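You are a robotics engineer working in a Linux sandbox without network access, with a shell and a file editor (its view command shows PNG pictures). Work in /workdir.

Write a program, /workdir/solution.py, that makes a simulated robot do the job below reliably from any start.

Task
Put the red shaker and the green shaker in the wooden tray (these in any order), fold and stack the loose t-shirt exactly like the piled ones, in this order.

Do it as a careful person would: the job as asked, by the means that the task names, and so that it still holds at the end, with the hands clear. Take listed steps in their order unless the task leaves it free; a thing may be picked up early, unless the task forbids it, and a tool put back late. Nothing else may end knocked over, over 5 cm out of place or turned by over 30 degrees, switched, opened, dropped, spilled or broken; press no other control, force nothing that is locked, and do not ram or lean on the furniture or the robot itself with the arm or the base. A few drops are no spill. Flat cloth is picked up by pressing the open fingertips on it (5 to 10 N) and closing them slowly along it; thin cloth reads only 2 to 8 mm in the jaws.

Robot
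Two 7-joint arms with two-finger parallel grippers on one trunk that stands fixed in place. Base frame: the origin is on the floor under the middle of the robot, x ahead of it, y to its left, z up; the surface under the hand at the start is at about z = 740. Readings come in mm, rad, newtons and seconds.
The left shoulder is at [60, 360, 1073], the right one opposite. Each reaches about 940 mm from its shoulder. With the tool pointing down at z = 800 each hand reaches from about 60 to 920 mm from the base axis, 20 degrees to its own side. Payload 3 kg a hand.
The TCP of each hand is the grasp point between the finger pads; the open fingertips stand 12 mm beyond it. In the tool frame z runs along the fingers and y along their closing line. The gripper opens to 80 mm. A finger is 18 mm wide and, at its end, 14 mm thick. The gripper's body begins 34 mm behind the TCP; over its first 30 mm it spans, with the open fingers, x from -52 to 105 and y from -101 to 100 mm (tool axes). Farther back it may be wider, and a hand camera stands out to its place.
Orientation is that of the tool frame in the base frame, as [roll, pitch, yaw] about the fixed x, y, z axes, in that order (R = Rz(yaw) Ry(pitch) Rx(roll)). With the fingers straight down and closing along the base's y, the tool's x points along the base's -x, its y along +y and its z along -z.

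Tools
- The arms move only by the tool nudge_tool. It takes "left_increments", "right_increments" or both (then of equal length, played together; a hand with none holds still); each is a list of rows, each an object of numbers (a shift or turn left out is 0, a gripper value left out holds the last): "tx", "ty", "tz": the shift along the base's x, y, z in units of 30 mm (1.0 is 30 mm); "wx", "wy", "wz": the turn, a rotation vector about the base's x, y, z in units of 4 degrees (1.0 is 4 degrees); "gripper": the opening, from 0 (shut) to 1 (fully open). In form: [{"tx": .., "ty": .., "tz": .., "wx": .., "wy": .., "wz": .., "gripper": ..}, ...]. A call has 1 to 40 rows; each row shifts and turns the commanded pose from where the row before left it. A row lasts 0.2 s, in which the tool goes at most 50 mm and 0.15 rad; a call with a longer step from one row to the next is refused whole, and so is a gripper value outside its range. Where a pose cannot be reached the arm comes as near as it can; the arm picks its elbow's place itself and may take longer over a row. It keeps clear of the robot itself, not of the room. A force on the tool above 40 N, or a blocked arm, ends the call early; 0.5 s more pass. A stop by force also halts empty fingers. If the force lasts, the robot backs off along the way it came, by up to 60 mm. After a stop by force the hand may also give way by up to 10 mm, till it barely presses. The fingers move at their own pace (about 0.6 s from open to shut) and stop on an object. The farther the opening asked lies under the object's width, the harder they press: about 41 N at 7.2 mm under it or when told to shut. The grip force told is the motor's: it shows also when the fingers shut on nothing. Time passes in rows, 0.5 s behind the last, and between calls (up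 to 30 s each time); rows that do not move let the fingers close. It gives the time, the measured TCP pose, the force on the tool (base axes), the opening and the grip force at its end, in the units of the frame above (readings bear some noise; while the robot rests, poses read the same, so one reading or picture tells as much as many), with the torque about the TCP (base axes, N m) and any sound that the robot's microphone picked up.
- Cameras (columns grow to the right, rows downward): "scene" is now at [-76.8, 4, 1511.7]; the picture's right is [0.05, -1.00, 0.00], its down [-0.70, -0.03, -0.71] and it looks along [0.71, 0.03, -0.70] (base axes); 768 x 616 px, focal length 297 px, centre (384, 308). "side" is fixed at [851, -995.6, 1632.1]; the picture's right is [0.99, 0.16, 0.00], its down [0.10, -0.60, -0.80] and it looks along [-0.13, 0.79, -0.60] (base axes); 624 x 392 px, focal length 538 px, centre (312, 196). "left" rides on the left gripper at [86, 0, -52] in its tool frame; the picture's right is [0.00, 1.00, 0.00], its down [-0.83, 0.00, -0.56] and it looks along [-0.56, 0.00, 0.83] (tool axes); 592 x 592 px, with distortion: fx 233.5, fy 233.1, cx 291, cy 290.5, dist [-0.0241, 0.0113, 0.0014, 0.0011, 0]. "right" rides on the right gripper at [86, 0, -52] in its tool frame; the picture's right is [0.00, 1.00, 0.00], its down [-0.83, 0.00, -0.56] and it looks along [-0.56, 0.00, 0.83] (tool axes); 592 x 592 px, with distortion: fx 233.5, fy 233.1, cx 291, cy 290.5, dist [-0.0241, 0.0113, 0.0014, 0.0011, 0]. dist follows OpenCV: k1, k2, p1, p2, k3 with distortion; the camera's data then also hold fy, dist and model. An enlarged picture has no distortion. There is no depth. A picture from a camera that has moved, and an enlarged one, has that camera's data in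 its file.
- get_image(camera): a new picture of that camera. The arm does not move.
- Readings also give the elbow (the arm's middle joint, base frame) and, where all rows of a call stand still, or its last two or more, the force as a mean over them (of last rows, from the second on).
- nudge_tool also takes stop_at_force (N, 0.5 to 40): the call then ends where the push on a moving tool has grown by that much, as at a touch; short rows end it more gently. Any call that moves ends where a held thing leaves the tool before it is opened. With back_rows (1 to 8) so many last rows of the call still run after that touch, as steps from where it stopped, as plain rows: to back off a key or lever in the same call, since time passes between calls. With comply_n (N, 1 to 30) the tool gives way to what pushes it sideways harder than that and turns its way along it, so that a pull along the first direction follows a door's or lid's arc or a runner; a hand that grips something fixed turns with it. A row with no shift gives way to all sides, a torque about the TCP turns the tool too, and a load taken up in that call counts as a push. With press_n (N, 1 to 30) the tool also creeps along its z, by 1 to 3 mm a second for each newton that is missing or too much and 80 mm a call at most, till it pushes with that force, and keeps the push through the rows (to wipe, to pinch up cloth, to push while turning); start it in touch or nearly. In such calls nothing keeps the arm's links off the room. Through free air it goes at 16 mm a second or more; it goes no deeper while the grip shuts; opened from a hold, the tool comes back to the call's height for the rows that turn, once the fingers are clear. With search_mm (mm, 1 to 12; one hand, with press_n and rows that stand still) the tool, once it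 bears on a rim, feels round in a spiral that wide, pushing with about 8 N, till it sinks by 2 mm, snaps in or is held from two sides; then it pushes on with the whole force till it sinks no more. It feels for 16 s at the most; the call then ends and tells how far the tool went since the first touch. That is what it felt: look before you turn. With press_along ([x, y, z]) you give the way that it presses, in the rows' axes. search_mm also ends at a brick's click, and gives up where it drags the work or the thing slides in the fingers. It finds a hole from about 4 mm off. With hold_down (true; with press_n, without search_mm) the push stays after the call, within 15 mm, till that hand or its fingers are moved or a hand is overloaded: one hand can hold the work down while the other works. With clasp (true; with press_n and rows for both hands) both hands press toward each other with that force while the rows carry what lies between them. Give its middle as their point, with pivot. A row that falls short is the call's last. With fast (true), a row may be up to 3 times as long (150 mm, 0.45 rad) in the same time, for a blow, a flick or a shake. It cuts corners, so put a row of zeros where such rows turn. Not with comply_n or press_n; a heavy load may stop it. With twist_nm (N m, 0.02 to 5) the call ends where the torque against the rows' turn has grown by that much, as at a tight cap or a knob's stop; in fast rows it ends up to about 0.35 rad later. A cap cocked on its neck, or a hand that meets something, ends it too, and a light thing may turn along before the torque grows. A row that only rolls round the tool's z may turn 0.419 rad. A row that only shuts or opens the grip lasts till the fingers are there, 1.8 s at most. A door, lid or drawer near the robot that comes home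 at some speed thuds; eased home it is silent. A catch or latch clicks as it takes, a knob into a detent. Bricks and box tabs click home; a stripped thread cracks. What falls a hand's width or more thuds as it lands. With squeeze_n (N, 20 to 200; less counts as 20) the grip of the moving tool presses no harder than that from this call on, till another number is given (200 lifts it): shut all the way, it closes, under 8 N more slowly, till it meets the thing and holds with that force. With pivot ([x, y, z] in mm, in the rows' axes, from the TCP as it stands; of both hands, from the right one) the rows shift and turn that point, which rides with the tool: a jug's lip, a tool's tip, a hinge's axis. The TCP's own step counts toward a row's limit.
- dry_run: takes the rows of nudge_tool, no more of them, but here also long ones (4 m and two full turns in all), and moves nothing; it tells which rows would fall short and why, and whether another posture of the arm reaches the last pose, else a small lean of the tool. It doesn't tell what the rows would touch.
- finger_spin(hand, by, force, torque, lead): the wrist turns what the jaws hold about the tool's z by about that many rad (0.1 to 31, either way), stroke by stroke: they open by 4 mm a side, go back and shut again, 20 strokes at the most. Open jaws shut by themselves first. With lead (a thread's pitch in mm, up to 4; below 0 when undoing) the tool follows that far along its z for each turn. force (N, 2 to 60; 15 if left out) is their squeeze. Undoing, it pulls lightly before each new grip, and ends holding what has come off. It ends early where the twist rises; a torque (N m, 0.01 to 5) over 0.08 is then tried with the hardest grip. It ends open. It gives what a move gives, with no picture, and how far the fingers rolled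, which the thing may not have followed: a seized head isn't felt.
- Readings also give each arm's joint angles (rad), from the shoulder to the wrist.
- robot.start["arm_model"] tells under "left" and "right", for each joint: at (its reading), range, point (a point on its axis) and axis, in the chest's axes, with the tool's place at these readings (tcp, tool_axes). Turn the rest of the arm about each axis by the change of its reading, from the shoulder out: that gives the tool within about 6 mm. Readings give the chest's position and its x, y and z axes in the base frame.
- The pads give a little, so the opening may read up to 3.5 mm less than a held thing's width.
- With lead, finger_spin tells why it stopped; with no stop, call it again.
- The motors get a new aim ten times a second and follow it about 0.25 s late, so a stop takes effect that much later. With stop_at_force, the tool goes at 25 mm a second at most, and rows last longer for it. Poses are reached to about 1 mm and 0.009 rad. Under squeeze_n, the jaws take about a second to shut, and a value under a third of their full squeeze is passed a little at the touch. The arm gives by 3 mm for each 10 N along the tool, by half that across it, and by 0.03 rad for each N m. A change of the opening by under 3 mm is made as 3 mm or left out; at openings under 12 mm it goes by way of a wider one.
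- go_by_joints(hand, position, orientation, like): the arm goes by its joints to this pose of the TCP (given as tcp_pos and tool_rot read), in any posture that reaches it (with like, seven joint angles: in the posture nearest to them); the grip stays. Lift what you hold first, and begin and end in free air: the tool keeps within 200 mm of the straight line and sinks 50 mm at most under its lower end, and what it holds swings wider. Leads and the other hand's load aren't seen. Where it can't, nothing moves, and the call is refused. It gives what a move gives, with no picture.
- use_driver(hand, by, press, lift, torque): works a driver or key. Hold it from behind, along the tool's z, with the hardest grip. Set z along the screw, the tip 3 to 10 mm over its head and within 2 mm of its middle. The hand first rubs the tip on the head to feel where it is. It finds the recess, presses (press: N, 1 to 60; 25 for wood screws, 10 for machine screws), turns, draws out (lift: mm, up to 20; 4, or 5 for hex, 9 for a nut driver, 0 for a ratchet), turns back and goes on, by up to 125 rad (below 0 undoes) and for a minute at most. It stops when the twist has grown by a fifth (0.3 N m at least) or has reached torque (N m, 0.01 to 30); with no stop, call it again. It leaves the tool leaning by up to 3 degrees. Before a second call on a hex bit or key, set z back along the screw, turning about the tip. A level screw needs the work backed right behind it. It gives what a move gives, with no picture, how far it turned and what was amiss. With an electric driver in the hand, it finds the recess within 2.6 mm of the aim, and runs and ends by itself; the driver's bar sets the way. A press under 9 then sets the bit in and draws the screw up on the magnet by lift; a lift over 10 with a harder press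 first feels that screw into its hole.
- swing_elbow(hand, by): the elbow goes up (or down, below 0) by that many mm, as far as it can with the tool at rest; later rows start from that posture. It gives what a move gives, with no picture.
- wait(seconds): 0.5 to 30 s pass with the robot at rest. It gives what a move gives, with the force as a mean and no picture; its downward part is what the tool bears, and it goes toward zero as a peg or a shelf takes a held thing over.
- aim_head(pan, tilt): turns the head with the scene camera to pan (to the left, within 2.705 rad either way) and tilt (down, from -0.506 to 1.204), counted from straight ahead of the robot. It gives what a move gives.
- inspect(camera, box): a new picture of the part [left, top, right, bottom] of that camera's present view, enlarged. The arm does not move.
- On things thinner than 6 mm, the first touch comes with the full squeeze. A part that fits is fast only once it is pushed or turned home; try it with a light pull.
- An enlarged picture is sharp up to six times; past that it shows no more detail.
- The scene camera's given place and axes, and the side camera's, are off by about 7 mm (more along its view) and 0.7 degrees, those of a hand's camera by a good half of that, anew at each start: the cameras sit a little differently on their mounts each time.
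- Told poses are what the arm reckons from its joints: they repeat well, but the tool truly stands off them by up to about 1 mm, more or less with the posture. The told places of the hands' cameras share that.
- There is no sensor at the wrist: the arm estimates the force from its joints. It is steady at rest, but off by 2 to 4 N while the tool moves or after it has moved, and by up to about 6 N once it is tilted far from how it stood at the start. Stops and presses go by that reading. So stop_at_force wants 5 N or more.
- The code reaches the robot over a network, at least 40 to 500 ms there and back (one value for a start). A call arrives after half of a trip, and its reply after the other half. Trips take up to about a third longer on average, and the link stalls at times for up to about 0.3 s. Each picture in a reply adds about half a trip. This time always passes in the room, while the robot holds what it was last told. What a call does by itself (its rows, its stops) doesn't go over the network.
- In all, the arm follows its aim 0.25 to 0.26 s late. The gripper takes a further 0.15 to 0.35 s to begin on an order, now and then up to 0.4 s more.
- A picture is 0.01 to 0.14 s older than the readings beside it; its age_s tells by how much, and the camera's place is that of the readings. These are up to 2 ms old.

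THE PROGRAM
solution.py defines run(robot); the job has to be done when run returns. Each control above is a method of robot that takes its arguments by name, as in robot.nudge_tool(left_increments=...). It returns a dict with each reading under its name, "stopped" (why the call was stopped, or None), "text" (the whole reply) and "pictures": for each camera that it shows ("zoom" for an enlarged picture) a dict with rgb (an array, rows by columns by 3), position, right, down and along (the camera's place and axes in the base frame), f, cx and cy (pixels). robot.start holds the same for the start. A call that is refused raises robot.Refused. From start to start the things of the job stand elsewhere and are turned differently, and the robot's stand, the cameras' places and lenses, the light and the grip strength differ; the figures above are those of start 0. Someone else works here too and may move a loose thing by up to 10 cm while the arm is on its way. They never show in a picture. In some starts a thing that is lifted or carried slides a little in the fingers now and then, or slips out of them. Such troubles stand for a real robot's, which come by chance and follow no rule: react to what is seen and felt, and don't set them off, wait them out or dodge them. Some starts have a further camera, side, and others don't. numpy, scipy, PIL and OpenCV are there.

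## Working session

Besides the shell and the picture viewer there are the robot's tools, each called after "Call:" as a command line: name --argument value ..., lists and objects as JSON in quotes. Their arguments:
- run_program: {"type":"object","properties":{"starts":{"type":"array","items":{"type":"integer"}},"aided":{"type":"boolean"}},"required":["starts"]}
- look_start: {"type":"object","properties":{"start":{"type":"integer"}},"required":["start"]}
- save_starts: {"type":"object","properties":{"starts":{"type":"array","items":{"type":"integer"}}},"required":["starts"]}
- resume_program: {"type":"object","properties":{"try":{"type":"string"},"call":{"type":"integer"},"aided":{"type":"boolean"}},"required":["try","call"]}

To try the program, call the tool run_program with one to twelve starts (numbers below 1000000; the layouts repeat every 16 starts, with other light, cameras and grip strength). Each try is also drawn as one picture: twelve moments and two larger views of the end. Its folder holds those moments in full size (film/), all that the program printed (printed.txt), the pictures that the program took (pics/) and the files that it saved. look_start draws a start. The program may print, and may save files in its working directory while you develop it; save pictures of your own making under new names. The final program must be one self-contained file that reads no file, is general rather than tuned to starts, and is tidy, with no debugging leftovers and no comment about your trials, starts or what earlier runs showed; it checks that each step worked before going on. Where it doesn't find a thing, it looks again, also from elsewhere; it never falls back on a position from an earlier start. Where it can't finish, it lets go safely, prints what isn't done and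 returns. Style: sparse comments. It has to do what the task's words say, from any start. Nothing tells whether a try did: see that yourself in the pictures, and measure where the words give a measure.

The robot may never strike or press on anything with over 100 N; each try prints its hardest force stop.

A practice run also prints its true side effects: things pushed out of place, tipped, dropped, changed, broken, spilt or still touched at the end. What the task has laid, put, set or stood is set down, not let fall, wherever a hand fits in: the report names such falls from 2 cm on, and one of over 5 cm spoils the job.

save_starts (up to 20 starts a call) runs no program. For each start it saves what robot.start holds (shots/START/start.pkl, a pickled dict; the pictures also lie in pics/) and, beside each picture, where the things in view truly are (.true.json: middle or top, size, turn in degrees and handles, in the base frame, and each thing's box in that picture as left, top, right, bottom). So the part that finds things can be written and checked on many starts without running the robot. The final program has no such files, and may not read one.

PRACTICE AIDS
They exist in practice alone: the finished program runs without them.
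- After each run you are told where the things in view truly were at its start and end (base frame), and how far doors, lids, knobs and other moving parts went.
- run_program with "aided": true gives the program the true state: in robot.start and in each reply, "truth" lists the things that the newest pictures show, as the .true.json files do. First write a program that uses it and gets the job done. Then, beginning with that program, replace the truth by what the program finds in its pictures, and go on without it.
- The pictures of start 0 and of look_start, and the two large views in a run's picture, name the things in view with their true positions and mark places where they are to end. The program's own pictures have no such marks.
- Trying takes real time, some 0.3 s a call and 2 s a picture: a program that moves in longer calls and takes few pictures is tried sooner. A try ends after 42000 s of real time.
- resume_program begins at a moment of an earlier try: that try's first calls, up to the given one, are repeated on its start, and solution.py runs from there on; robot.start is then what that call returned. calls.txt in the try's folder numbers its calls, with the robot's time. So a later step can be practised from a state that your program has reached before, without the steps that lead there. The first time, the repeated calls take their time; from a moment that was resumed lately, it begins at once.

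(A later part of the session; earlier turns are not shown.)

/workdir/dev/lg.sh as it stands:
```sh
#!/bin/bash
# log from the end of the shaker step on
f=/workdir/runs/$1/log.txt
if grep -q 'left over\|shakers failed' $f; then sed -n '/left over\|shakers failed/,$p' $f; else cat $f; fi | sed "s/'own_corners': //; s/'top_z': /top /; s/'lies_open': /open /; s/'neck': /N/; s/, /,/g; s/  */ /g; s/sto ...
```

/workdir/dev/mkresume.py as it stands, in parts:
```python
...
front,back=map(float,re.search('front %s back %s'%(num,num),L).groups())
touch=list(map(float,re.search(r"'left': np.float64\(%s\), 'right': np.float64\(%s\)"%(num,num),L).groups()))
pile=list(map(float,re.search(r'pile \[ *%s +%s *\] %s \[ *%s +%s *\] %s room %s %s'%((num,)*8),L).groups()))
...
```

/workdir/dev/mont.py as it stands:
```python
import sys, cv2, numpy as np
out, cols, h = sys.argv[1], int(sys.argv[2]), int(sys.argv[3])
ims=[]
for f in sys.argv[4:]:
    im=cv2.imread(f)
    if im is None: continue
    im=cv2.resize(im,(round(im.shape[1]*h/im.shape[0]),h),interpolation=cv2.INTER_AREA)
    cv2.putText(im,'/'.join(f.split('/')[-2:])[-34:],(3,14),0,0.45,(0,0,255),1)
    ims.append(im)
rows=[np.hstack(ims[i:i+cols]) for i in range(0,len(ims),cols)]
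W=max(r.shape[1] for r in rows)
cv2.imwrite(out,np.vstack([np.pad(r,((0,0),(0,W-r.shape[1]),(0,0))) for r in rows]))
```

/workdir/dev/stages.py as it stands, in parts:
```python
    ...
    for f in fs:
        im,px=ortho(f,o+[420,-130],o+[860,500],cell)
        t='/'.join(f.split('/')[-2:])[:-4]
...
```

```bash
cd /workdir; for s in 4 13; do echo == $s; dev/lg.sh 016_start$s 190 | grep -v 'travel\|follow\|\] p[0-9]* \|\] down\|dry\|told' | sed 's/np.float64//g; s/array//g' | head -90; done
```

```text
== 4
[119.3|329] left over []
[119.3|329] variant {'rounds': 8}
[140.5|386] pile [ 502.5 -555.01] 0.01394404376271238 [100.47 89.8 ] 34.0 room -464.0121077674164 285.9878922325836 mark [-55.9 0.56]
[140.5|390] fit any score 301 origin [ 336.92 -370.37] angle 57 matched 0.18 area 37
[149.2|412] tips [([ 691.,-254.]),([ 613.,-279.]),([ 525.,-260.]),([ 466.,-169.]),([520.,-57.]),([615.,-77.])] sleeves 0
[159.0|542] pressed {'left': (3.3)} l[ 672. -238. 757.] o49.9 f0 F[-0.4 0.8 7.2]
[162.4|638] shut [] l[ 672. -239. 757.] o4.6 f43 F[-1.4 -0.6 9. ]
[185.3|1147] ends [([ 550.,-360.]),([ 520.,-379.]),([ 406.,-161.]),([429.,-67.]),([660.,-66.]),([469.,-23.]),([584., 18.])]
[197.7|1296] pressed {'left': (2.7),'right': (7.5)} l[582. 4. 755.] o40.3 f0 F[-1.1 0.2 7.1] r[ 532. -351. 760.] o45.8 f1 F[-1.7 -0.9 6.1]
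[204.1|1617] shut [] l[583. 3. 756.] o2.9 f7 F[ 3.4 -1. 6.8] r[ 532. -351. 760.] o5.9 f43 F[-2.3 0.3 6.9]
[211.5|1974] taut 354.4190882764665 -> 452.4136930263945 l[ 370. 116. 1121.] o2.6 f7 F[ 0. -4.1 -0.1] r[ 371. -336. 1121.] o5.9 f43 F[-0.5 3.3 -0.5]
[223.8|2232] fit any score 690 origin [844.8 -48.93] angle 217 matched 0.42 area 93
[223.8|2232] edge 1 False False 0.11 {'left': None,'right': ([ 747.41,-329.73])}
[223.8|2232] edge -1 False True 0.28 {'left': ([761.98, 50.24]),'right': ([468.58,-49.86])}
[223.8|2232] side 1 shoulder 0.00 False False uncovered False False 0 {'right': ([ 577.52,-354.39]),'left': None}
[223.8|2232] side -1 shoulder 0.98 False False uncovered False False 0 {'right': ([ 483.49,-221.82]),'left': None}
[237.7|2326] pressed {'left': (2.6),'right': (2.1)} l[763. 50. 755.] o29.4 f0 F[-0.7 0.1 7.2] r[469. -50. 755.] o39.8 f0 F[-2. -1.1 6.6]
[240.7|2407] shut [] l[763. 50. 755.] o3.4 f43 F[ 2. -1.4 6.4] r[470. -50. 754.] o3.0 f43 F[-1.5 -1.3 9. ]
[248.0|2598] taut 306.8611704666025 -> 365.20190115573934 l[ 370. 73. 1238.] o3.4 f43 F[ 1. -3.1 -2.1] r[ 369. -292. 1239.] o3.0 f44 F[-1.7 0.6 -0.1]
[267.4|2965] fit any score 699 origin [ 597.26 -319.9 ] angle 105 matched 0.45 area 116
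[267.4|2965] edge 1 False False 0.05 {'left': ([ 479.8,-288.4]),'right': ([ 397.74,-139.74])}
[267.4|2965] edge -1 True True 0.30 {'left': ([ 719.7 ,-270.22]),'right': ([750.4, 29.8])}
[267.4|2965] side 1 shoulder 0.00 False False uncovered False False 0 {'right': ([418.14, 44.33]),'left': None}
[267.4|2965] side -1 shoulder 0.87 True True uncovered False False 0 {'right': ([566.09, 78.38]),'left': ([ 678.75,-281.59])}
[275.6|2989] tips [([522.,104.]),([749., 58.]),([ 378.,-137.]),([ 401.,-221.]),([ 483.,-306.]),([ 756.,-303.]),([ 571.,-315.])] sleeves 1
[286.3|3107] pressed {'left': (2.0)} l[751. 30. 754.] o49.9 f0 F[ 0.2 -0.1 6.2]
[292.7|3295] shut [] l[751. 28. 754.] o4.5 f14 F[-0.6 -1.4 7.4]
[311.0|3674] ends [([ 513.,-383.]),([422.,-37.]),([481., 59.]),([608., 70.])]
[322.6|3781] pressed {'left': (2.3),'right': (1.7)} l[602. 58. 755.] o40.3 f1 F[-0.4 0.9 7.6] r[ 518. -364. 754.] o46.2 f0 F[-3.1 -0.7 6. ]
[325.4|3880] shut [] l[602. 57. 755.] o3.4 f43 F[-1.2 -0.9 7.4] r[ 519. -364. 754.] o3.8 f33 F[-1.8 0.1 7. ]
[331.9|4086] taut 426.41277811628953 -> 500.0 l[ 370. 139. 1122.] o3.4 f43 F[ 0.1 -2.8 -1.2] r[ 370. -360. 1123.] o3.8 f33 F[-0.9 3.3 0.5]
[343.7|4325] fit any score 804 origin [ 845.53 -273.23] angle 126 matched 0.49 area 88
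[343.7|4325] edge 1 False True 0.28 {'left': ([ 734.8 ,-359.43]),'right': ([ 490.83,-165.97])}
[343.7|4325] edge -1 False False 0.04 {'left': None,'right': ([749.89,110.76])}
[343.7|4325] side 1 shoulder 1.00 False False uncovered False False 0 {'right': ([545.8 , -4.58]),'left': ([ 734.8 ,-359.43])}
[343.7|4325] side -1 shoulder 0.97 False False uncovered False False 0 {'right': ([677.37, 98.57]),'left': None}
[351.1|4347] tips [([ 466.,-168.]),([735.,126.]),([628.,103.]),([548., 34.]),([ 743.,-376.]),([ 541.,-198.])] sleeves 1
[364.0|4473] pressed {'left': (1.9)} l[ 492. -167. 754.] o49.9 f0 F[-1.5 1. 7.4]
[366.8|4561] shut [] l[ 492. -167. 755.] o3.2 f43 F[-0.8 1.8 7.8]
[383.3|4952] ends [([ 504.,-352.]),([ 569.,-302.]),([450.,-83.]),([635., 3.]),([586., 55.]),([467., 72.]),([513., 97.])]
[395.2|5084] pressed {'left': (2.5),'right': (-0.2)} l[515. 82. 755.] o40.2 f0 F[-1.2 0.9 7.7] r[ 508. -333. 752.] o45.9 f0 F[-2.7 -0.3 7.2]
[404.3|5423] shut ['right'] l[515. 82. 755.] o4.5 f12 F[0.2 0.4 7.2] r[ 508. -333. 755.] o5.6 f8 F[-2.3 -1.2 -1.6]
[409.9|5610] taut 411.9299739583078 -> 472.52435755282204 l[ 370. 126. 1122.] o4.3 f12 F[-0.2 -2.9 -1.7] r[ 370. -346. 1120.] o5.4 f8 F[-1.2 3.6 0. ]
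[421.3|5860] fit any score 542 origin [593.78 -6.91] angle 321 matched 0.34 area 68
[421.3|5860] edge 1 False False -0.74 {'left': ([728.78,100.55]),'right': ([ 741.84,-334.08])}
[421.3|5860] edge -1 True False 0.14 {'left': ([ 526.59,-124.36]),'right': ([ 720.17,-339.77])}
[436.1|5980] pressed {'left': (2.4),'right': (3.9)} l[ 527. -124. 755.] o30.2 f0 F[-2.1 0.3 6.9] r[ 720. -339. 757.] o39.5 f0 F[-1.3 0.2 6.2]
[442.5|6159] shut [] l[ 528. -124. 755.] o4.0 f43 F[0.2 0.3 7. ] r[ 721. -338. 757.] o6.4 f22 F[-0.1 0.8 6.8]
[449.4|6352] taut 286.42636516420305 -> 337.67585900966424 l[ 370. 58. 1239.] o3.8 f44 F[-0.2 -2.7 -0.5] r[ 368. -279. 1239.] o6.1 f21 F[-0.6 3. -1. ]
[469.9|6694] fit any score 924 origin [630.8 77.35] angle 256 matched 0.56 area 124
[469.9|6694] edge 1 True False 0.25 {'left': ([753.9 , 28.36]),'right': ([ 763.53,-263.11])}
[469.9|6694] side 1 shoulder 0.00 True True uncovered True True 0 {'right': ([ 612. ,-327.48]),'left': ([713.96, 42.89])}
[469.9|6694] side -1 shoulder 0.19 True True uncovered True True 0 {'right': ([ 466. ,-277.13]),'left': ([542.31, 83. ])}
[483.8|6782] pressed {'left': (2.2),'right': (3.3)} l[754. 29. 754.] o30.1 f1 F[-1.3 0.5 7.1] r[ 764. -263. 756.] o40.2 f0 F[-1.3 -1.9 7.2]
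[486.0|6835] shut [] l[754. 28. 755.] o2.9 f43 F[-1.9 -0.2 7.1] r[ 763. -262. 756.] o3.8 f43 F[-2.8 -0.1 6.9]
[493.6|7004] taut 287.5919591142142 -> 348.8602274363254 l[ 370. 64. 1239.] o2.9 f43 F[-0.5 -4. -0.8] r[ 370. -284. 1240.] o3.8 f43 F[-1.2 3.7 -0.9]
[512.3|7251] fit any score 672 origin [588.24 86.82] angle 266 matched 0.41 area 111
[512.3|7251] side 1 shoulder 0.03 True True uncovered True True 0 {'right': ([ 636.39,-306.94]),'left': ([681.36, 64.19])}
[512.3|7251] side -1 shoulder 0.00 True True uncovered True True 0 {'right': ([ 479.51,-304.22]),'left': ([538.55, 78.01])}
[519.9|7266] tips [([ 756.,-289.]),([ 368.,-200.]),([ 462.,-261.]),([ 560.,-283.]),([ 379.,-138.]),([ 745.,-206.]),([742., 69.]),([488., 97.])] sleeve
[529.2|7368] pressed {'left': (5.5)} l[ 387. -189. 758.] o49.9 f0 F[0.2 0.6 6.6]
[532.0|7428] shut [] l[ 388. -189. 758.] o7.0 f28 F[0.1 0.1 7.4]
[552.1|7733] ends [([ 499.,-360.]),([ 554.,-375.]),([405.,-38.]),([555., 66.])]
[563.8|7818] pressed {'left': (1.9),'right': (2.8)} l[552. 52. 754.] o39.5 f0 F[0.1 1.2 6. ] r[ 512. -345. 755.] o45.8 f0 F[-3.5 -0.4 7. ]
[570.2|8002] shut [] l[552. 52. 754.] o4.3 f12 F[-1.6 2. 8.2] r[ 512. -345. 755.] o7.4 f38 F[-1.9 -0.6 6.7]
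[577.2|8201] taut 395.9258772203701 -> 476.4761505389954 l[ 370. 129. 1123.] o4.2 f12 F[ 0.6 -2.9 -2.1] r[ 370. -348. 1122.] o7.4 f38 F[-1.9 2.8 -0.4]
[588.7|8406] fit any score 645 origin [847.05 -23.46] angle 225 matched 0.34 area 81
[588.7|8406] edge 1 False False 0.14 {'left': None,'right': ([ 742.59,-385.73])}
[588.7|8406] edge -1 False True 0.25 {'left': ([745.82, 67.89]),'right': ([476.53,-77.81])}
[588.7|8406] side 1 shoulder 0.00 False False uncovered False False 66 {'right': ([ 620.41,-360.16]),'left': None}
[588.7|8406] side -1 shoulder 0.01 False False uncovered False False 66 {'right': ([ 518.68,-242.08]),'left': None}
[600.7|8467] pressed {'left': (3.3),'right': (1.9)} l[747. 68. 756.] o30.1 f0 F[-1.5 -0.1 7. ] r[477. -77. 754.] o40.3 f0 F[-3.9 -1.5 6.4]
[607.1|8585] shut [] l[747. 67. 755.] o6.2 f19 F[-1. -0.8 7.1] r[478. -77. 755.] o3.2 f43 F[ 0.9 -0.5 5.6]
[614.4|8693] taut 302.5116021832386 -> 359.82405460640143 l[ 369. 70. 1238.] o5.0 f43 F[ 1.1 -4.8 -2.2] r[ 369. -290. 1240.] o3.0 f44 F[-0.7 2.5 -1.5]
[627.9|8871] Traceback (most recent call last):
 File "solution.py",line 1664,in run
 shirt.run()
 ~~~~~~~~~^^
 File "solution.py",line 1336,in run
 raise Trouble('the t-shirt could not be folded neatly')
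<run_path>.Trouble: the t-shirt could not be folded neatly

[632.4|8882] end [{'name': 'yellow t-shirt','centre': [575.0,-123.0,748.0],'corners': [[364.0,-192.0,758.0],[744.0,-301.0,750.0],[766.0,49.0,751.0],[504.0,99.0,746.0]],top 782.0},{'name': 'f
== 13
[91.1|268] left over []
[91.1|268] variant {'rounds': 8,'tilt': 0.01,'hem': 10}
[108.3|310] pile [ 495.61 -446.78] -0.07298350112188516 [100.2 89.14] 33.0 room -351.57985783483196 386.4873301567902 mark [-55.73 0.44]
[108.3|312] fit any score 299 origin [ 558.16 -155.61] angle 97 matched 0.18 area 38
[114.3|328] tips [([ 676.,-148.]),([ 598.,-143.]),([507.,-80.]),([489., -1.]),([572., 94.]),([636., 71.])] sleeves 0
[121.5|426] pressed {'left': (1.3)} l[ 664. -131. 754.] o50.0 f0 F[-3. 1.8 6.9]
[127.4|564] shut [] l[ 665. -130. 754.] o6.7 f15 F[-1.7 1.3 6.5]
[143.5|821] ends [([ 503.,-338.]),([ 554.,-340.]),([ 620.,-138.]),([ 636.,-128.]),([ 398.,-100.]),([673.,-25.]),([594., 45.]),([537., 72.])]
[152.6|929] pressed {'left': (1.7),'right': (4.9)} l[537. 58. 754.] o40.0 f0 F[-1.1 1.7 5.8] r[ 512. -319. 757.] o45.5 f0 F[-4.1 -1.3 5.7]
[158.5|1162] shut [] l[537. 58. 754.] o3.7 f30 F[-1.8 1.3 7. ] r[ 513. -320. 757.] o8.9 f4 F[-2.6 -0.2 7.2]
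[163.9|1360] taut 374.99590572111646 -> 421.29712498851825 l[ 370. 194. 1119.] o3.7 f29 F[-1. -0.1 0.2] r[ 371. -227. 1120.] o5.5 f27 F[-1. 0.4 -0.6]
[174.5|1585] fit any score 960 origin [433.62 -65.36] angle 1 matched 0.58 area 106
[174.5|1585] edge 1 True False 0.30 {'left': ([453.12, 72.99]),'right': ([722.78,170.68])}
[174.5|1585] edge -1 True False 0.22 {'left': ([ 458.91,-199.85]),'right': ([ 723.52,-258.9 ])}
[174.5|1585] side 1 shoulder 0.00 True True uncovered False False 0 {'right': ([829.75, 24.24]),'left': ([447.7 , 34.19])}
[174.5|1585] side -1 shoulder 0.00 True True uncovered False False 0 {'right': ([ 833.56,-136. ]),'left': ([ 452.29,-161.23])}
[185.4|1676] pressed {'left': (2.5),'right': (3.6)} l[ 458. -200. 756.] o30.0 f0 F[-1.7 3.3 6.9] r[ 722. -259. 757.] o40.3 f0 F[-2.8 -1.1 5.3]
[188.4|1786] shut [] l[ 460. -200. 756.] o3.3 f30 F[-1.6 3.2 6.6] r[ 723. -258. 757.] o4.4 f30 F[-2.9 -1.8 6.9]
[195.1|2023] taut 265.61778060990684 -> 324.10614835858786 l[ 370. 146. 1239.] o3.0 f30 F[-0.2 -0.5 -1.2] r[ 371. -179. 1240.] o4.1 f30 F[-1.7 0.8 -0.6]
[209.4|2239] fit any score 785 origin [639.78 165.86] angle 264 matched 0.42 area 110
[209.4|2239] edge 1 True False 0.04 {'left': ([738.14,133.55]),'right': ([ 751.41,-169.6 ])}
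[209.4|2239] side 1 shoulder 0.00 True True uncovered True True 102 {'right': ([ 674.36,-238.77]),'left': ([700.15,143.15])}
[209.4|2239] side -1 shoulder 0.00 True True uncovered True True 102 {'right': ([ 517.87,-217. ]),'left': ([542.74,159.88])}
[220.8|2332] pressed {'left': (3.9),'right': (7.1)} l[739. 134. 756.] o30.3 f1 F[-1.3 2.9 7.1] r[ 752. -169. 759.] o40.3 f0 F[-2.6 -1.5 6.3]
[222.4|2379] shut [] l[739. 133. 756.] o2.2 f30 F[-2.2 2.3 6.8] r[ 752. -169. 759.] o2.6 f30 F[-2.7 -1.9 6.2]
[228.4|2518] taut 299.1121290585242 -> 357.5124074796666 l[ 369. 162. 1241.] o2.2 f30 F[-1.1 -0.9 -1.3] r[ 370. -195. 1240.] o2.2 f30 F[ 0.1 -0.4 -2.1]
[239.7|2727] fit any score 539 origin [ 592.99 -242.78] angle 103 matched 0.34 area 99
[245.5|2745] tips [([488.,143.]),([749.,110.]),([376.,-36.]),([ 716.,-198.])] sleeves 0
[255.7|2869] pressed {'left': (2.6)} l[505. 128. 755.] o50.0 f0 F[-2.2 3.4 7. ]
[261.7|3028] shut [] l[505. 127. 755.] o3.0 f5 F[-1. -0.3 7.2]
[276.7|3330] ends [([ 521.,-312.]),([ 615.,-128.]),([ 627.,-102.]),([622.,-53.]),([630., 0.]),([463., 91.]),([611.,114.]),([495.,167.])]
[285.8|3463] pressed {'left': (1.8),'right': (2.0)} l[501. 154. 754.] o40.0 f0 F[-3. 2.3 6.5] r[ 518. -292. 754.] o45.9 f0 F[-3.4 -2.1 4.9]
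[291.8|3671] shut [] l[502. 154. 754.] o3.3 f6 F[-1.3 0.8 7.3] r[ 518. -291. 754.] o5.9 f19 F[-2.3 -1.8 5.9]
[296.1|3800] taut 442.2718806446363 -> 500.0 l[ 370. 233. 1123.] o3.3 f7 F[-0.5 -1. -2.5] r[ 370. -266. 1123.] o5.9 f18 F[-1. 1.9 -1.2]
[305.6|4012] fit any score 818 origin [ 870.46 -169.39] angle 144 matched 0.50 area 93
[305.6|4012] edge 1 False True 0.30 {'left': ([ 754.17,-252.77]),'right': ([ 497.21,-175.05])}
[305.6|4012] edge -1 False False 0.22 {'left': None,'right': ([719.9 ,208.13])}
[305.6|4012] side 1 shoulder 0.97 False False uncovered False False 0 {'right': ([507.24, -1.1 ]),'left': ([ 754.17,-252.77])}
[305.6|4012] side -1 shoulder 0.99 False False uncovered False False 0 {'right': ([597.19,130.44]),'left': None}
[312.0|4030] tips [([ 479.,-190.]),([492., 32.]),([719.,219.]),([555.,124.]),([ 564.,-190.]),([ 767.,-266.])] sleeves 1
[318.8|4120] pressed {'left': (2.0)} l[ 498. -176. 754.] o50.0 f0 F[-0.8 3.8 6.1]
[324.7|4289] shut [] l[ 498. -176. 754.] o4.1 f10 F[0.1 2.5 7.5]
[341.5|4659] ends [([ 526.,-340.]),([ 555.,-321.]),([ 566.,-267.]),([ 401.,-174.]),([423.,-74.]),([617., 42.]),([469.,159.])]
[349.5|4758] pressed {'left': (1.2),'right': (2.4)} l[474. 146. 754.] o40.0 f0 F[-3.3 3.6 8.1] r[ 524. -320. 755.] o45.9 f0 F[-1.1 -0.8 6.2]
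[355.5|5004] shut [] l[474. 145. 754.] o3.3 f8 F[-2.2 3.3 10.5] r[ 524. -320. 755.] o4.1 f30 F[-1.5 0.4 6.4]
[360.0|5158] taut 464.8382262119921 -> 500.0 l[ 369. 234. 1122.] o3.3 f8 F[-1. -1.8 -1.6] r[ 370. -266. 1122.] o3.7 f30 F[-0.9 2.3 -2.1]
[370.6|5364] fit any score 1037 origin [828.64 111.69] angle 221 matched 0.63 area 106
[370.6|5364] edge 1 False False 0.29 {'left': None,'right': ([ 743.95,-257.47])}
[370.6|5364] edge -1 False True 0.29 {'left': ([729.36,216.21]),'right': ([452.3 , 84.29])}
[370.6|5364] side 1 shoulder 0.99 False False uncovered False False 0 {'right': ([ 581.83,-204.78]),'left': None}
[370.6|5364] side -1 shoulder 0.98 False False uncovered False False 0 {'right': ([479.03,-85.5 ]),'left': None}
[382.0|5454] pressed {'left': (2.8),'right': (2.2)} l[730. 216. 755.] o30.0 f0 F[-2.7 2.9 6.8] r[453. 85. 754.] o39.6 f0 F[-3.3 -0.5 7.1]
[387.9|5610] shut [] l[730. 216. 755.] o3.3 f4 F[-2.4 0.1 6.3] r[453. 85. 754.] o3.3 f12 F[-3.1 -0.9 7. ]
[394.4|5793] taut 303.2255171618294 -> 361.89996595681725 l[ 370. 164. 1239.] o3.3 f4 F[-0.7 -0.9 0.6] r[ 370. -198. 1239.] o3.3 f12 F[-1. -0.7 -1. ]
[407.0|6007] fit any score 705 origin [594.64 174.23] angle 261 matched 0.35 area 111
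[407.0|6007] edge 1 True False 0.20 {'left': ([719.08,136.66]),'right': ([ 744.77,-184.76])}
[407.0|6007] side 1 shoulder 0.00 True True uncovered True True 66 {'right': ([ 608.16,-227.34]),'left': ([680.94,145.67])}
[407.0|6007] side -1 shoulder 0.00 True True uncovered True True 66 {'right': ([ 451.61,-205.89]),'left': ([517.16,144.47])}
[418.7|6076] pressed {'left': (1.7),'right': (2.3)} l[719. 138. 754.] o30.3 f1 F[-1.6 2.3 8. ] r[ 745. -185. 754.] o40.3 f0 F[-4.7 -2.5 6.9]
[424.6|6217] shut [] l[719. 137. 754.] o3.3 f10 F[0.5 1.3 6.9] r[ 745. -185. 754.] o2.6 f30 F[-3.5 -0.3 7.1]
[430.7|6344] taut 319.65724514982344 -> 356.8764141244381 l[ 371. 162. 1239.] o3.3 f10 F[-1.1 -1. -1.9] r[ 370. -195. 1239.] o2.6 f30 F[-2.7 -0.9 -1.6]
[442.4|6501] fit any score 659 origin [595.06 181.57] angle 260 matched 0.35 area 111
[442.4|6501] side 1 shoulder 0.00 True True uncovered True True 54 {'right': ([ 603.84,-224.45]),'left': ([683.14,156.17])}
[442.4|6501] side -1 shoulder 0.00 True True uncovered True True 54 {'right': ([ 446.08,-196.25]),'left': ([542.58,175.99])}
[448.3|6517] tips [([ 359.,-100.]),([ 747.,-187.]),([ 464.,-156.]),([360., -2.]),([ 561.,-173.]),([737.,-98.]),([732.,177.]),([485.,181.]),([449.
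[455.6|6605] pressed {'left': (2.0)} l[378. -88. 754.] o50.0 f0 F[-2. 2.8 8.4]
[457.9|6652] shut [] l[378. -88. 754.] o4.4 f30 F[-0.6 2. 8. ]
[474.7|6930] ends [([ 501.,-336.]),([ 546.,-342.]),([ 589.,-245.]),([ 603.,-138.]),([441., 6.]),([593., 57.]),([526.,116.])]
[483.5|6991] pressed {'left': (1.5),'right': (3.4)} l[529. 102. 754.] o40.3 f0 F[-1.4 -0.6 5.4] r[ 511. -319. 756.] o45.9 f1 F[-1. -0.4 6. ]
[489.4|7136] shut [] l[529. 102. 754.] o4.1 f10 F[-1.7 0.2 6.9] r[ 511. -320. 756.] o6.7 f17 F[-2.7 -1.4 7.1]
[495.4|7263] taut 418.30915758635257 -> 488.22430338236666 l[ 370. 227. 1122.] o4.1 f11 F[-1. -2.3 -3.4] r[ 371. -261. 1120.] o6.7 f16 F[-1.9 -0.8 -0.9]
[501.1|7381] Traceback (most recent call last):
 File "solution.py",line 1664,in run
 shirt.run()
 ~~~~~~~~~^^
 File "solution.py",line 1336,in run
 raise Trouble('the t-shirt could not be folded neatly')
<run_path>.Trouble: the t-shirt could not be folded neatly

[504.7|7391] end [{'name': 'yellow t-shirt','centre': [692.0,-28.0,751.0],'corners': [[598.0,90.0,753.0],[721.0,-274.0,749.0],[745.0,-253.0,741.0],[707.0,232.0,759.0]],top 784.0},{'name': 'f
```

```bash
cd /workdir; for s in 4 13 11 8 14 3; do ls runs/016_start$s/p*.fit | sed 's/.*\/p//; s/.fit//' | tr '\n' ' '; echo; done; python3 dev/stages.py 5 1.9 016_start4 016_start13
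```

```text
24 27 32 35 38 43 48 51 
24 27 30 33 36 39 42 45 
24 27 32 35 38 39 40 43 46 
24 27 30 33 36 39 42 45 
24 27 32 37 40 42 45 48 
24 27 30 33 36 37 38 41 44 
```

View /workdir/tmp/m.png

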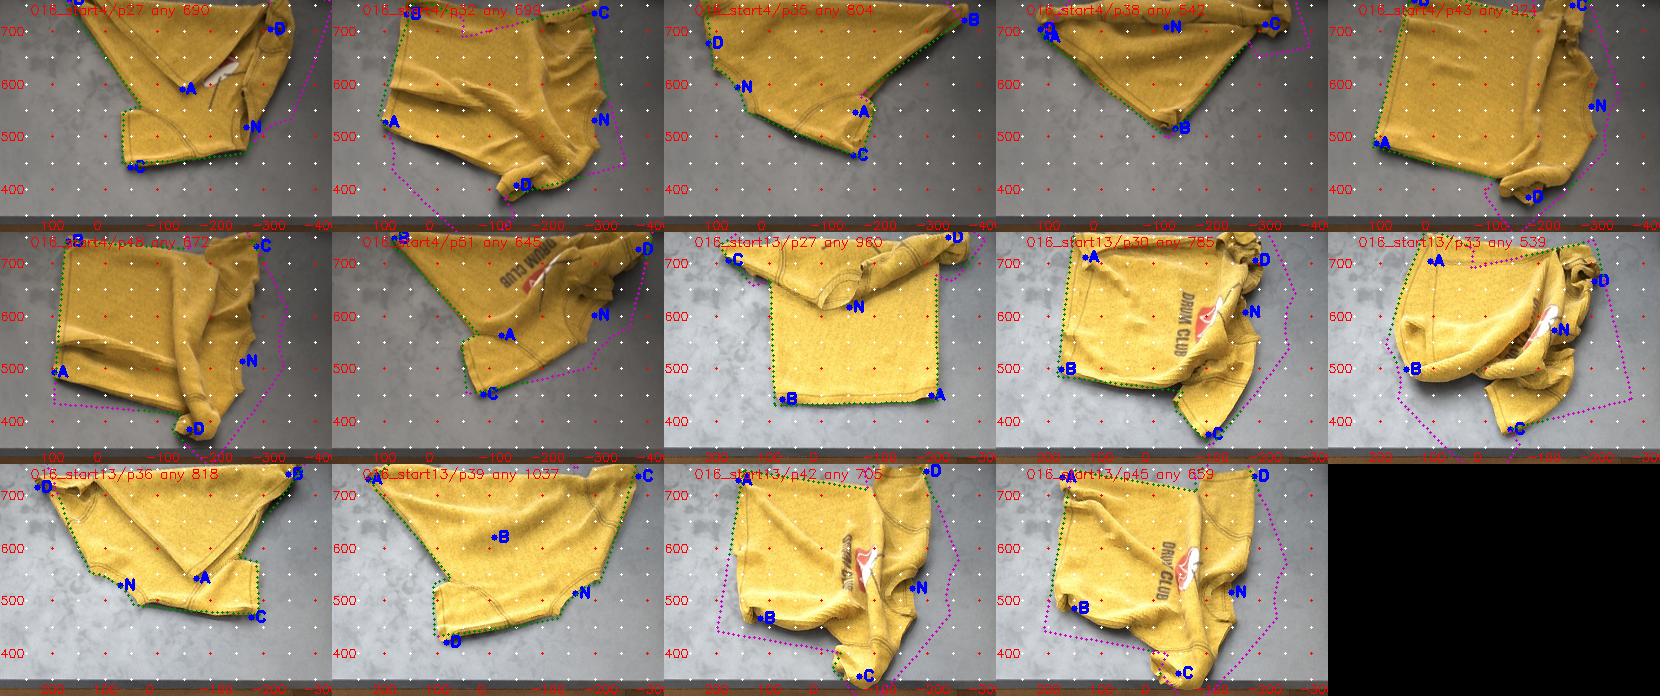

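```bash
cd /workdir; sed -i 's/o+\[420,-130\],o+\[860,500\]/o+[420,-160],o+[900,500]/' dev/stages.py; python3 dev/stages.py 5 1.9 016_start11 016_start8 016_start14 016_start3
```

```text
(no output)
```

View /workdir/tmp/m.png

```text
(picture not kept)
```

```bash
cd /workdir; for s in 11 8 14 3; do echo == $s; dev/lg.sh 016_start$s 150 | grep 'fit \|stretched\|taut\|hanging\|widths\|told' | sed 's/np.float64//g; s/array//g; s/\(\.[0-9]\)[0-9]*/\1/g' | head -40; done
```

```text
== 11
[159.6|448] fit any score 316 origin [719.5 133.3] angle 91 matched 0.1 area 39
[220.1|1742] taut 379.8 -> 434.3 l[ 431. 514. 1121.] o4.0 f14 F[-0.4 -1. -1.6] r[ 430. 79. 1122.] o4.5 f40 F[-0.1 0.5 0. ]
[234.0|2063] fit any score 928 origin [507.9 231.4] angle 3 matched 0.5 area 102
[260.7|2617] taut 230.4 -> 303.7 l[ 432. 450. 1241.] o3.0 f8 F[-0.5 -2.9 -0.6] r[ 431. 143. 1240.] o3.8 f44 F[-0.1 2.9 0. ]
[272.9|2965] left told [786.0 442.7 772.1 -1.5 0. 0. ] off [-1.0 -0.5 0.8 -0.0 -0. 0. ] []
[272.9|2965] right told [781.2 149.1 777.5 1.9 0.4 0.2] off [-5.9 -1.4 -3.4 0. 0. -0. ] ['ow 3 (row 3: the arm is stretched; short by 6.0 mm and 0.0
[285.8|3027] fit any score 690 origin [653.2 478.9] angle 264 matched 0.3 area 107
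[345.6|4173] taut 361.5 -> 417.9 l[ 431. 506. 1121.] o3.5 f44 F[-0.3 -1.4 -0.5] r[ 430. 88. 1122.] o5.5 f44 F[-0.1 3.5 0.8]
[358.1|4450] fit any score 597 origin [915.2 423.0] angle 236 matched 0.3 area 77
[419.9|5808] taut 411.7 -> 492.4 l[ 431. 543. 1122.] o4.0 f44 F[ 0.4 -3.1 -0.8] r[ 432. 50. 1121.] o4.5 f43 F[0.6 2.7 0.4]
[432.8|6019] fit any score 803 origin [925.8 421.1] angle 227 matched 0.4 area 82
[455.3|6288] stretched 390.6 -> 402.6 {'right': 26.0,'left': 30} l[ 737. 480. 1116.] o2.5 f44 F[-0.1 -1.3 -1.5] r[ 733. 76. 1
[455.3|6297] fit hanging score 503 origin [1010.3 470.7 ] angle -90 matched 0.3 area 58
[455.3|6297] hanging print 0 holds [[-10.0,94.0],[392.0,96.0]] beyond 23 low edge [ 68.5 32.7 -26.9 ]
[468.6|6481] fit any score 507 origin [648.8 443.7 ] angle 252 matched 0.3 area 74
[525.1|7122] taut 430.0 -> 500.0 l[ 431. 547. 1122.] o2.0 f44 F[ 0.4 -3.6 -1.1] r[ 431. 48. 1123.] o3.2 f44 F[-1.4 2.6 1.3]
[538.3|7263] fit any score 479 origin [661.2 124.4] angle 65 matched 0.2 area 66
[601.5|8029] taut 433.9 -> 492.2 l[ 431. 543. 1123.] o3.5 f13 F[ 0. -1.2 -0.7] r[ 431. 51. 1124.] o5.0 f39 F[0.6 1.3 0.6]
[614.5|8177] fit any score 1131 origin [900.2 128.5] angle 139 matched 0.6 area 100
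[627.4|8201] left told [785.9 68.4 866.3 -3.3 0.1 -0.0] off [ 0.8 39.2 23.2 0. -0.0 0. ] stopped in row 3 (left hand): the arm was blocked (
[627.4|8201] right told [532.2 116.0 866.2 -0.4 0. -0. ] off [ 0.2 -38.7 22.7 0. -0. -0. ] stopped in row 3 (left hand): the arm was blocked (a
== 8
[157.9|442] fit any score 312 origin [691.5 156.3] angle 104 matched 0.1 area 39
[216.9|1640] taut 378.9 -> 434.0 l[ 431. 478. 1121.] o3.8 f11 F[-0.3 -3.8 -0.8] r[ 432. 44. 1120.] o6.0 f45 F[-0.7 3.8 0.2]
[229.2|1920] fit any score 868 origin [525.2 174.1] angle 5 matched 0.5 area 96
[256.3|2442] taut 203.0 -> 296.8 l[ 432. 411. 1241.] o1.9 f16 F[ 0.2 -1.4 -0.2] r[ 432. 110. 1240.] o4.6 f46 F[0.3 2.5 2. ]
[272.7|2806] fit any score 664 origin [664.0 403.8] angle 261 matched 0.3 area 98
[299.2|3334] taut 147.0 -> 287.2 l[ 431. 406. 1241.] o3.4 f11 F[ 0.9 -2.4 -0.4] r[ 431. 115. 1241.] o4.1 f9 F[0.3 2.6 1.6]
[314.6|3656] fit any score 559 origin [671.0 488.1] angle 265 matched 0.3 area 106
[375.3|4938] taut 397.0 -> 487.7 l[ 432. 506. 1122.] o3.6 f13 F[-0.8 -3.2 0.8] r[ 432. 18. 1122.] o5.0 f42 F[0.6 3.6 0.2]
[387.1|5234] fit any score 725 origin [918.4 392.6] angle 236 matched 0.4 area 85
[417.6|5734] taut 285.6 -> 385.2 l[ 431. 454. 1240.] o3.4 f16 F[ 0.5 -3.7 -0.5] r[ 430. 69. 1240.] o3.6 f16 F[0.2 5. 2.3]
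[432.4|5971] fit any score 572 origin [681.7 505.2] angle 254 matched 0.3 area 103
[496.0|6829] taut 397.0 -> 473.2 l[ 431. 498. 1122.] o2.4 f45 F[-1.4 -3.3 0.7] r[ 431. 25. 1123.] o4.6 f45 F[0.7 3.7 0.6]
[507.9|6984] fit any score 456 origin [671.8 400.4] angle 310 matched 0.3 area 78
[532.2|7294] taut 207.6 -> 257.9 l[ 431. 392. 1241.] o4.1 f45 F[-0.7 -2.3 -0.2] r[ 430. 129. 1240.] o2.6 f6 F[1.3 2.7 1.7]
[547.2|7456] fit any score 520 origin [695.0 437.6] angle 254 matched 0.3 area 66
[606.8|8257] taut 363.5 -> 460.0 l[ 432. 491. 1120.] o3.1 f45 F[-1.5 -3.5 0.5] r[ 431. 31. 1119.] o3.4 f29 F[0.1 4.1 0.5]
== 14
[118.1|328] fit any score 299 origin [625.7 104.9 ] angle 100 matched 0.1 area 38
[171.2|1280] taut 361.0 -> 420.2 l[ 430. 475. 1121.] o4.3 f9 F[ 1.2 -1.3 0.1] r[ 430. 54. 1119.] o5.9 f5 F[0.2 0.7 0.4]
[184.5|1515] fit any score 967 origin [489.8 214.7] angle 3 matched 0.5 area 107
[208.1|2078] taut 250.2 -> 308.4 l[ 430. 418. 1241.] o2.5 f5 F[ 1.5 -2.9 -0.5] r[ 430. 107. 1239.] o4.3 f25 F[-0.5 1.1 -0.3]
[221.9|2324] fit any score 536 origin [640.1 436.0] angle 267 matched 0.2 area 102
[245.2|2731] taut 271.8 -> 378.1 l[ 430. 454. 1240.] o2.7 f6 F[ 0.3 -2.2 -2.2] r[ 429. 75. 1240.] o3.9 f7 F[-0.4 2.7 0.7]
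[259.4|2983] fit any score 561 origin [779.0 63.0] angle 121 matched 0.3 area 100
[317.5|4016] fit any score 400 origin [752.3 23.9] angle 112 matched 0.2 area 65
[332.8|4216] left told [628.8 -14.3 786.3 -3.7 -0.0 -0.0] off [-0.7 0.3 -8.8 0. 0. 0.0] []
[341.1|4297] fit any score 429 origin [757.8 20.8] angle 113 matched 0.2 area 64
[397.8|5505] taut 404.1 -> 486.1 l[ 431. 507. 1122.] o3.8 f5 F[ 1.5 -2.5 0. ] r[ 430. 21. 1122.] o3.1 f25 F[-1. 1.1 0. ]
[410.1|5702] fit any score 426 origin [923.8 465.6] angle 241 matched 0.2 area 68
[461.9|6582] taut 401.4 -> 461.1 l[ 430. 494. 1121.] o4.1 f25 F[ 1.7 -0.9 -1.1] r[ 430. 33. 1120.] o6.3 f15 F[-0.5 0.7 0.9]
[472.4|6750] fit any score 431 origin [929.9 433.7] angle 239 matched 0.3 area 76
[523.3|7465] taut 391.7 -> 466.1 l[ 430. 497. 1119.] o3.9 f8 F[ 1.7 -1.2 -0.3] r[ 431. 31. 1121.] o4.6 f25 F[-0.4 1.1 0.3]
== 3
[106.4|320] fit any score 294 origin [690.5 31.4] angle 187 matched 0.1 area 37
[166.1|1419] taut 353.9 -> 409.7 l[ 371. 248. 1120.] o4.6 f9 F[ 1.9 -2.5 0.1] r[ 370. -162. 1121.] o5.2 f30 F[ 0.5 3.9 -0.2]
[176.0|1646] fit any score 912 origin [408.1 -1.7] angle 359 matched 0.5 area 105
[187.5|1726] right told [ 727.2 -186.0 760.5 2.9 0.2 -0.0] off [ 1.4 0.2 -6.6 -0. -0. 0. ] []
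[202.4|2149] taut 304.3 -> 387.5 l[ 369. 237. 1240.] o2.6 f7 F[ 1.3 -4.7 1.4] r[ 371. -151. 1241.] o1.8 f30 F[ 0.5 4.4 -0.5]
[222.9|2330] fit any score 763 origin [605.5 190.3] angle 258 matched 0.4 area 93
[242.6|2655] taut 272.6 -> 361.2 l[ 369. 224. 1240.] o2.4 f30 F[ 1.3 -3.4 0.3] r[ 370. -138. 1241.] o3.6 f30 F[ 0.8 3.6 -0.8]
[254.4|2846] fit any score 651 origin [549.8 216.3] angle 273 matched 0.3 area 98
[305.6|3815] taut 389.9 -> 498.7 l[ 371. 292. 1120.] o2.4 f30 F[ 1.7 -2.2 -0.1] r[ 370. -206. 1122.] o3.6 f30 F[ 0.9 3. -0.4
[316.2|4014] fit any score 767 origin [822.1 189.9] angle 229 matched 0.4 area 86
[339.1|4431] stretched 365.1 -> 395.0 {'right': 26.0,'left': 30} l[ 714. 172. 1117.] o3.0 f10 F[ 1.1 -0.8 -0.5] r[ 713. -222. 1115.] o1.8
[339.1|4434] fit hanging score 962 origin [1019.8 173.2] angle -90 matched 0.6 area 95
[339.1|4434] hanging print 0 holds [[1.0,85.0],[396.0,86.0]] beyond 8 low edge [ -42.8 -152.1 -152.3]
[350.7|4620] fit any score 932 origin [549.1 146.8] angle 263 matched 0.5 area 109
[370.7|4998] taut 307.5 -> 367.3 l[ 369. 227. 1240.] o4.2 f30 F[ 2.4 -4.1 -0.3] r[ 370. -141. 1241.] o3.6 f30 F[0.1 3.6 0.4]
[381.9|5232] fit any score 678 origin [567.3 251.5] angle 263 matched 0.3 area 104
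[403.8|5655] taut 268.3 -> 310.1 l[ 370. 198. 1239.] o4.0 f10 F[ 2.3 -1.4 1.1] r[ 369. -113. 1239.] o4.0 f29 F[ 0.2 2.5 -0.9]
[415.4|5886] fit any score 658 origin [608.2 206.5] angle 250 matched 0.3 area 97
[473.4|6814] taut 335.8 -> 411.2 l[ 370. 248. 1121.] o2.8 f30 F[ 1.4 -0.9 1.1] r[ 370. -163. 1120.] o8.0 f6 F[ 0.9 1.5 -0.7]
```

```bash
cd /workdir; grep -n 'blocked' runs/016_start11/log.txt | cut -c1-400; grep -B6 -m1 'blocked' runs/016_start11/log.txt | cut -c1-260; tail -8 runs/016_start11/calls.txt | cut -c1-400; echo; grep -n -i 'force' runs/016_start14/log.txt | grep -v 'as was asked' | cut -c1-300 | head; echo; sed -n '/^\[350.7/,/^\[360/p' runs/016_start3/log.txt | grep 'side\|edge' | cut -c1-200;  sed -n '/^\[432.8/,/^\[440/p' runs/016_start11/log.txt | grep 'side\|edge' | cut -c1-200; sed -n '/^\[358.1/,/^\[365/p' runs/016_start11/log.txt | grep 'side\|edge' | cut -c1-200
```

```text
218:[627.4|8201] left told [785.94  68.41 866.39  -3.38   0.19  -0.05] off [ 0.86 39.29 23.21  0.   -0.01  0.  ] stopped in row 3 (left hand): the arm was blocked (arm near the other arm); the commanded pose is now the meas ['w 2 (row 2: the arm would meet the other arm; short by 12.0 mm and 0.0 rad)']
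219:[627.4|8201] right told [532.22 116.02 866.23  -0.44   0.    -0.  ] off [  0.28 -38.72  22.77   0.    -0.    -0.  ] stopped in row 3 (left hand): the arm was blocked (arm near the other arm); the commanded pose is now the meas ['ow 2 (row 2: the arm would meet the other arm; short by 12.0 mm and 0.0 rad)']
[614.5|8177] fit any score 1131 origin [900.27 128.52] angle 139 matched 0.60 area 100
[614.5|8177] edge 1 False True 0.28 {'left': array([788.25,  31.17]), 'right': array([532.22, 152.69])}
[614.5|8177] side 1 shoulder 0.99 False False uncovered False True 339 {'right': array([548.87, 324.61]), 'left': array([788.25,  31.17])}
[614.5|8177] side -1 shoulder 1.00 False False uncovered False True 339 {'right': array([647.01, 445.75]), 'left': None}
[620.3|8186] travel left [785.94 141.74 913.05  -3.38   0.19  -0.05] [ 0.11  0.74  0.23  1.46 -0.23  0.77 -2.97]  [ 0.76 -0.24  0.15 -0.   -0.   -0.  ]
[624.4|8195] travel right [532.22  42.69 912.9   -0.44   0.    -0.  ] [ 0.85  0.41 -0.15  1.94  0.09  0.79  1.09]  [-0.42  0.21  0.7   0.    0.    0.  ]
[627.4|8201] left told [785.94  68.41 866.39  -3.38   0.19  -0.05] off [ 0.86 39.29 23.21  0.   -0.01  0.  ] stopped in row 3 (left hand): the arm was blocked (arm near the other arm); the commanded pose is now the meas ['w 2 (row 2: the arm would meet the oth
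214 614.5 s nudge_tool
215 615.0 s inspect
216 620.3 s go_by_joints
217 624.4 s go_by_joints
218 627.4 s nudge_tool
219 634.1 s nudge_tool
220 639.8 s go_by_joints
221 640.3 s inspect

14:[25.9|78] left told [552.11 436.51 732.     0.     0.     0.  ] off [-0.41  1.59 20.6   0.   -0.   -0.  ] stopped in row 8 (left hand): the force on the tool passed its limit at 40 N (the readings are from after the  []

[350.7|4620] edge 1 True True 0.29 {'left': array([669.84, 121.47]), 'right': array([ 733.48, -181.81])}
[350.7|4620] side 1 shoulder 0.44 True True uncovered True True 396 {'right': array([ 576.76, -242.04]), 'left': array([629.86, 127.63])}
[350.7|4620] side -1 shoulder 0.01 True True uncovered True True 396 {'right': array([ 426.78, -220.28]), 'left': array([491.75, 130.07])}
[432.8|6019] edge 1 False False 0.10 {'left': None, 'right': array([811.48,  43.93])}
[432.8|6019] edge -1 False False 0.27 {'left': array([806.58, 514.78]), 'right': array([572.07, 354.56])}
[432.8|6019] side 1 shoulder 0.94 False False uncovered False False 0 {'right': array([715.97,  78.72]), 'left': None}
[432.8|6019] side -1 shoulder 0.99 False False uncovered False False 0 {'right': array([593.13, 188.05]), 'left': array([806.58, 514.78])}
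[455.3|6297] hanging print 0  holds [[-10.0, 94.0], [392.0, 96.0]] beyond 23 low edge [ 68.56  32.75 -26.9 ]
[468.6|6481] edge 1 False False 0.30 {'left': None, 'right': array([775.06,  99.7 ])}
[468.6|6481] edge -1 False False -0.27 {'left': array([480.35, 469.61]), 'right': array([492.48,  62.5 ])}
[468.6|6481] side 1 shoulder 0.98 False False uncovered True True 0 {'right': array([609.91,  42.52]), 'left': None}
[468.6|6481] side -1 shoulder 0.10 False False uncovered True True 0 {'right': array([466.29,  86.29]), 'left': array([480.35, 469.61])}
[538.3|7263] edge 1 False False 0.28 {'left': None, 'right': array([589.18, 482.67])}
[538.3|7263] edge -1 False False -0.41 {'left': array([794.57,  69.7 ]), 'right': array([790.06, 319.7 ])}
[614.5|8177] edge 1 False True 0.28 {'left': array([788.25,  31.17]), 'right': array([532.22, 152.69])}
[614.5|8177] side 1 shoulder 0.99 False False uncovered False True 339 {'right': array([548.87, 324.61]), 'left': array([788.25,  31.17])}
[614.5|8177] side -1 shoulder 1.00 False False uncovered False True 339 {'right': array([647.01, 445.75]), 'left': None}
[358.1|4450] edge 1 False False -0.13 {'left': None, 'right': array([812.77, 106.17])}
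[358.1|4450] edge -1 False False 0.25 {'left': array([801.59, 495.76]), 'right': array([569.74, 296.4 ])}
```

```bash
cd /workdir; python3 dev/mont.py tmp/m.png 4 330 runs/016_start11/p{28,29,30,31}.jpg runs/016_start4/p{28,29,30,31}.jpg runs/016_start3/p37.jpg runs/016_start11/p39.jpg runs/016_start11/film/$(ls runs/016_start11/film | tail -3 | head -1) runs/016_start14/p40.jpg; ls runs/016_start11/film
```

```text
00_0s.png
01_16s.png
02_59s.png
03_84s.png
04_112s.png
05_144s.png
06_200s.png
07_258s.png
08_330s.png
09_410s.png
10_538s.png
11_641s.png
```

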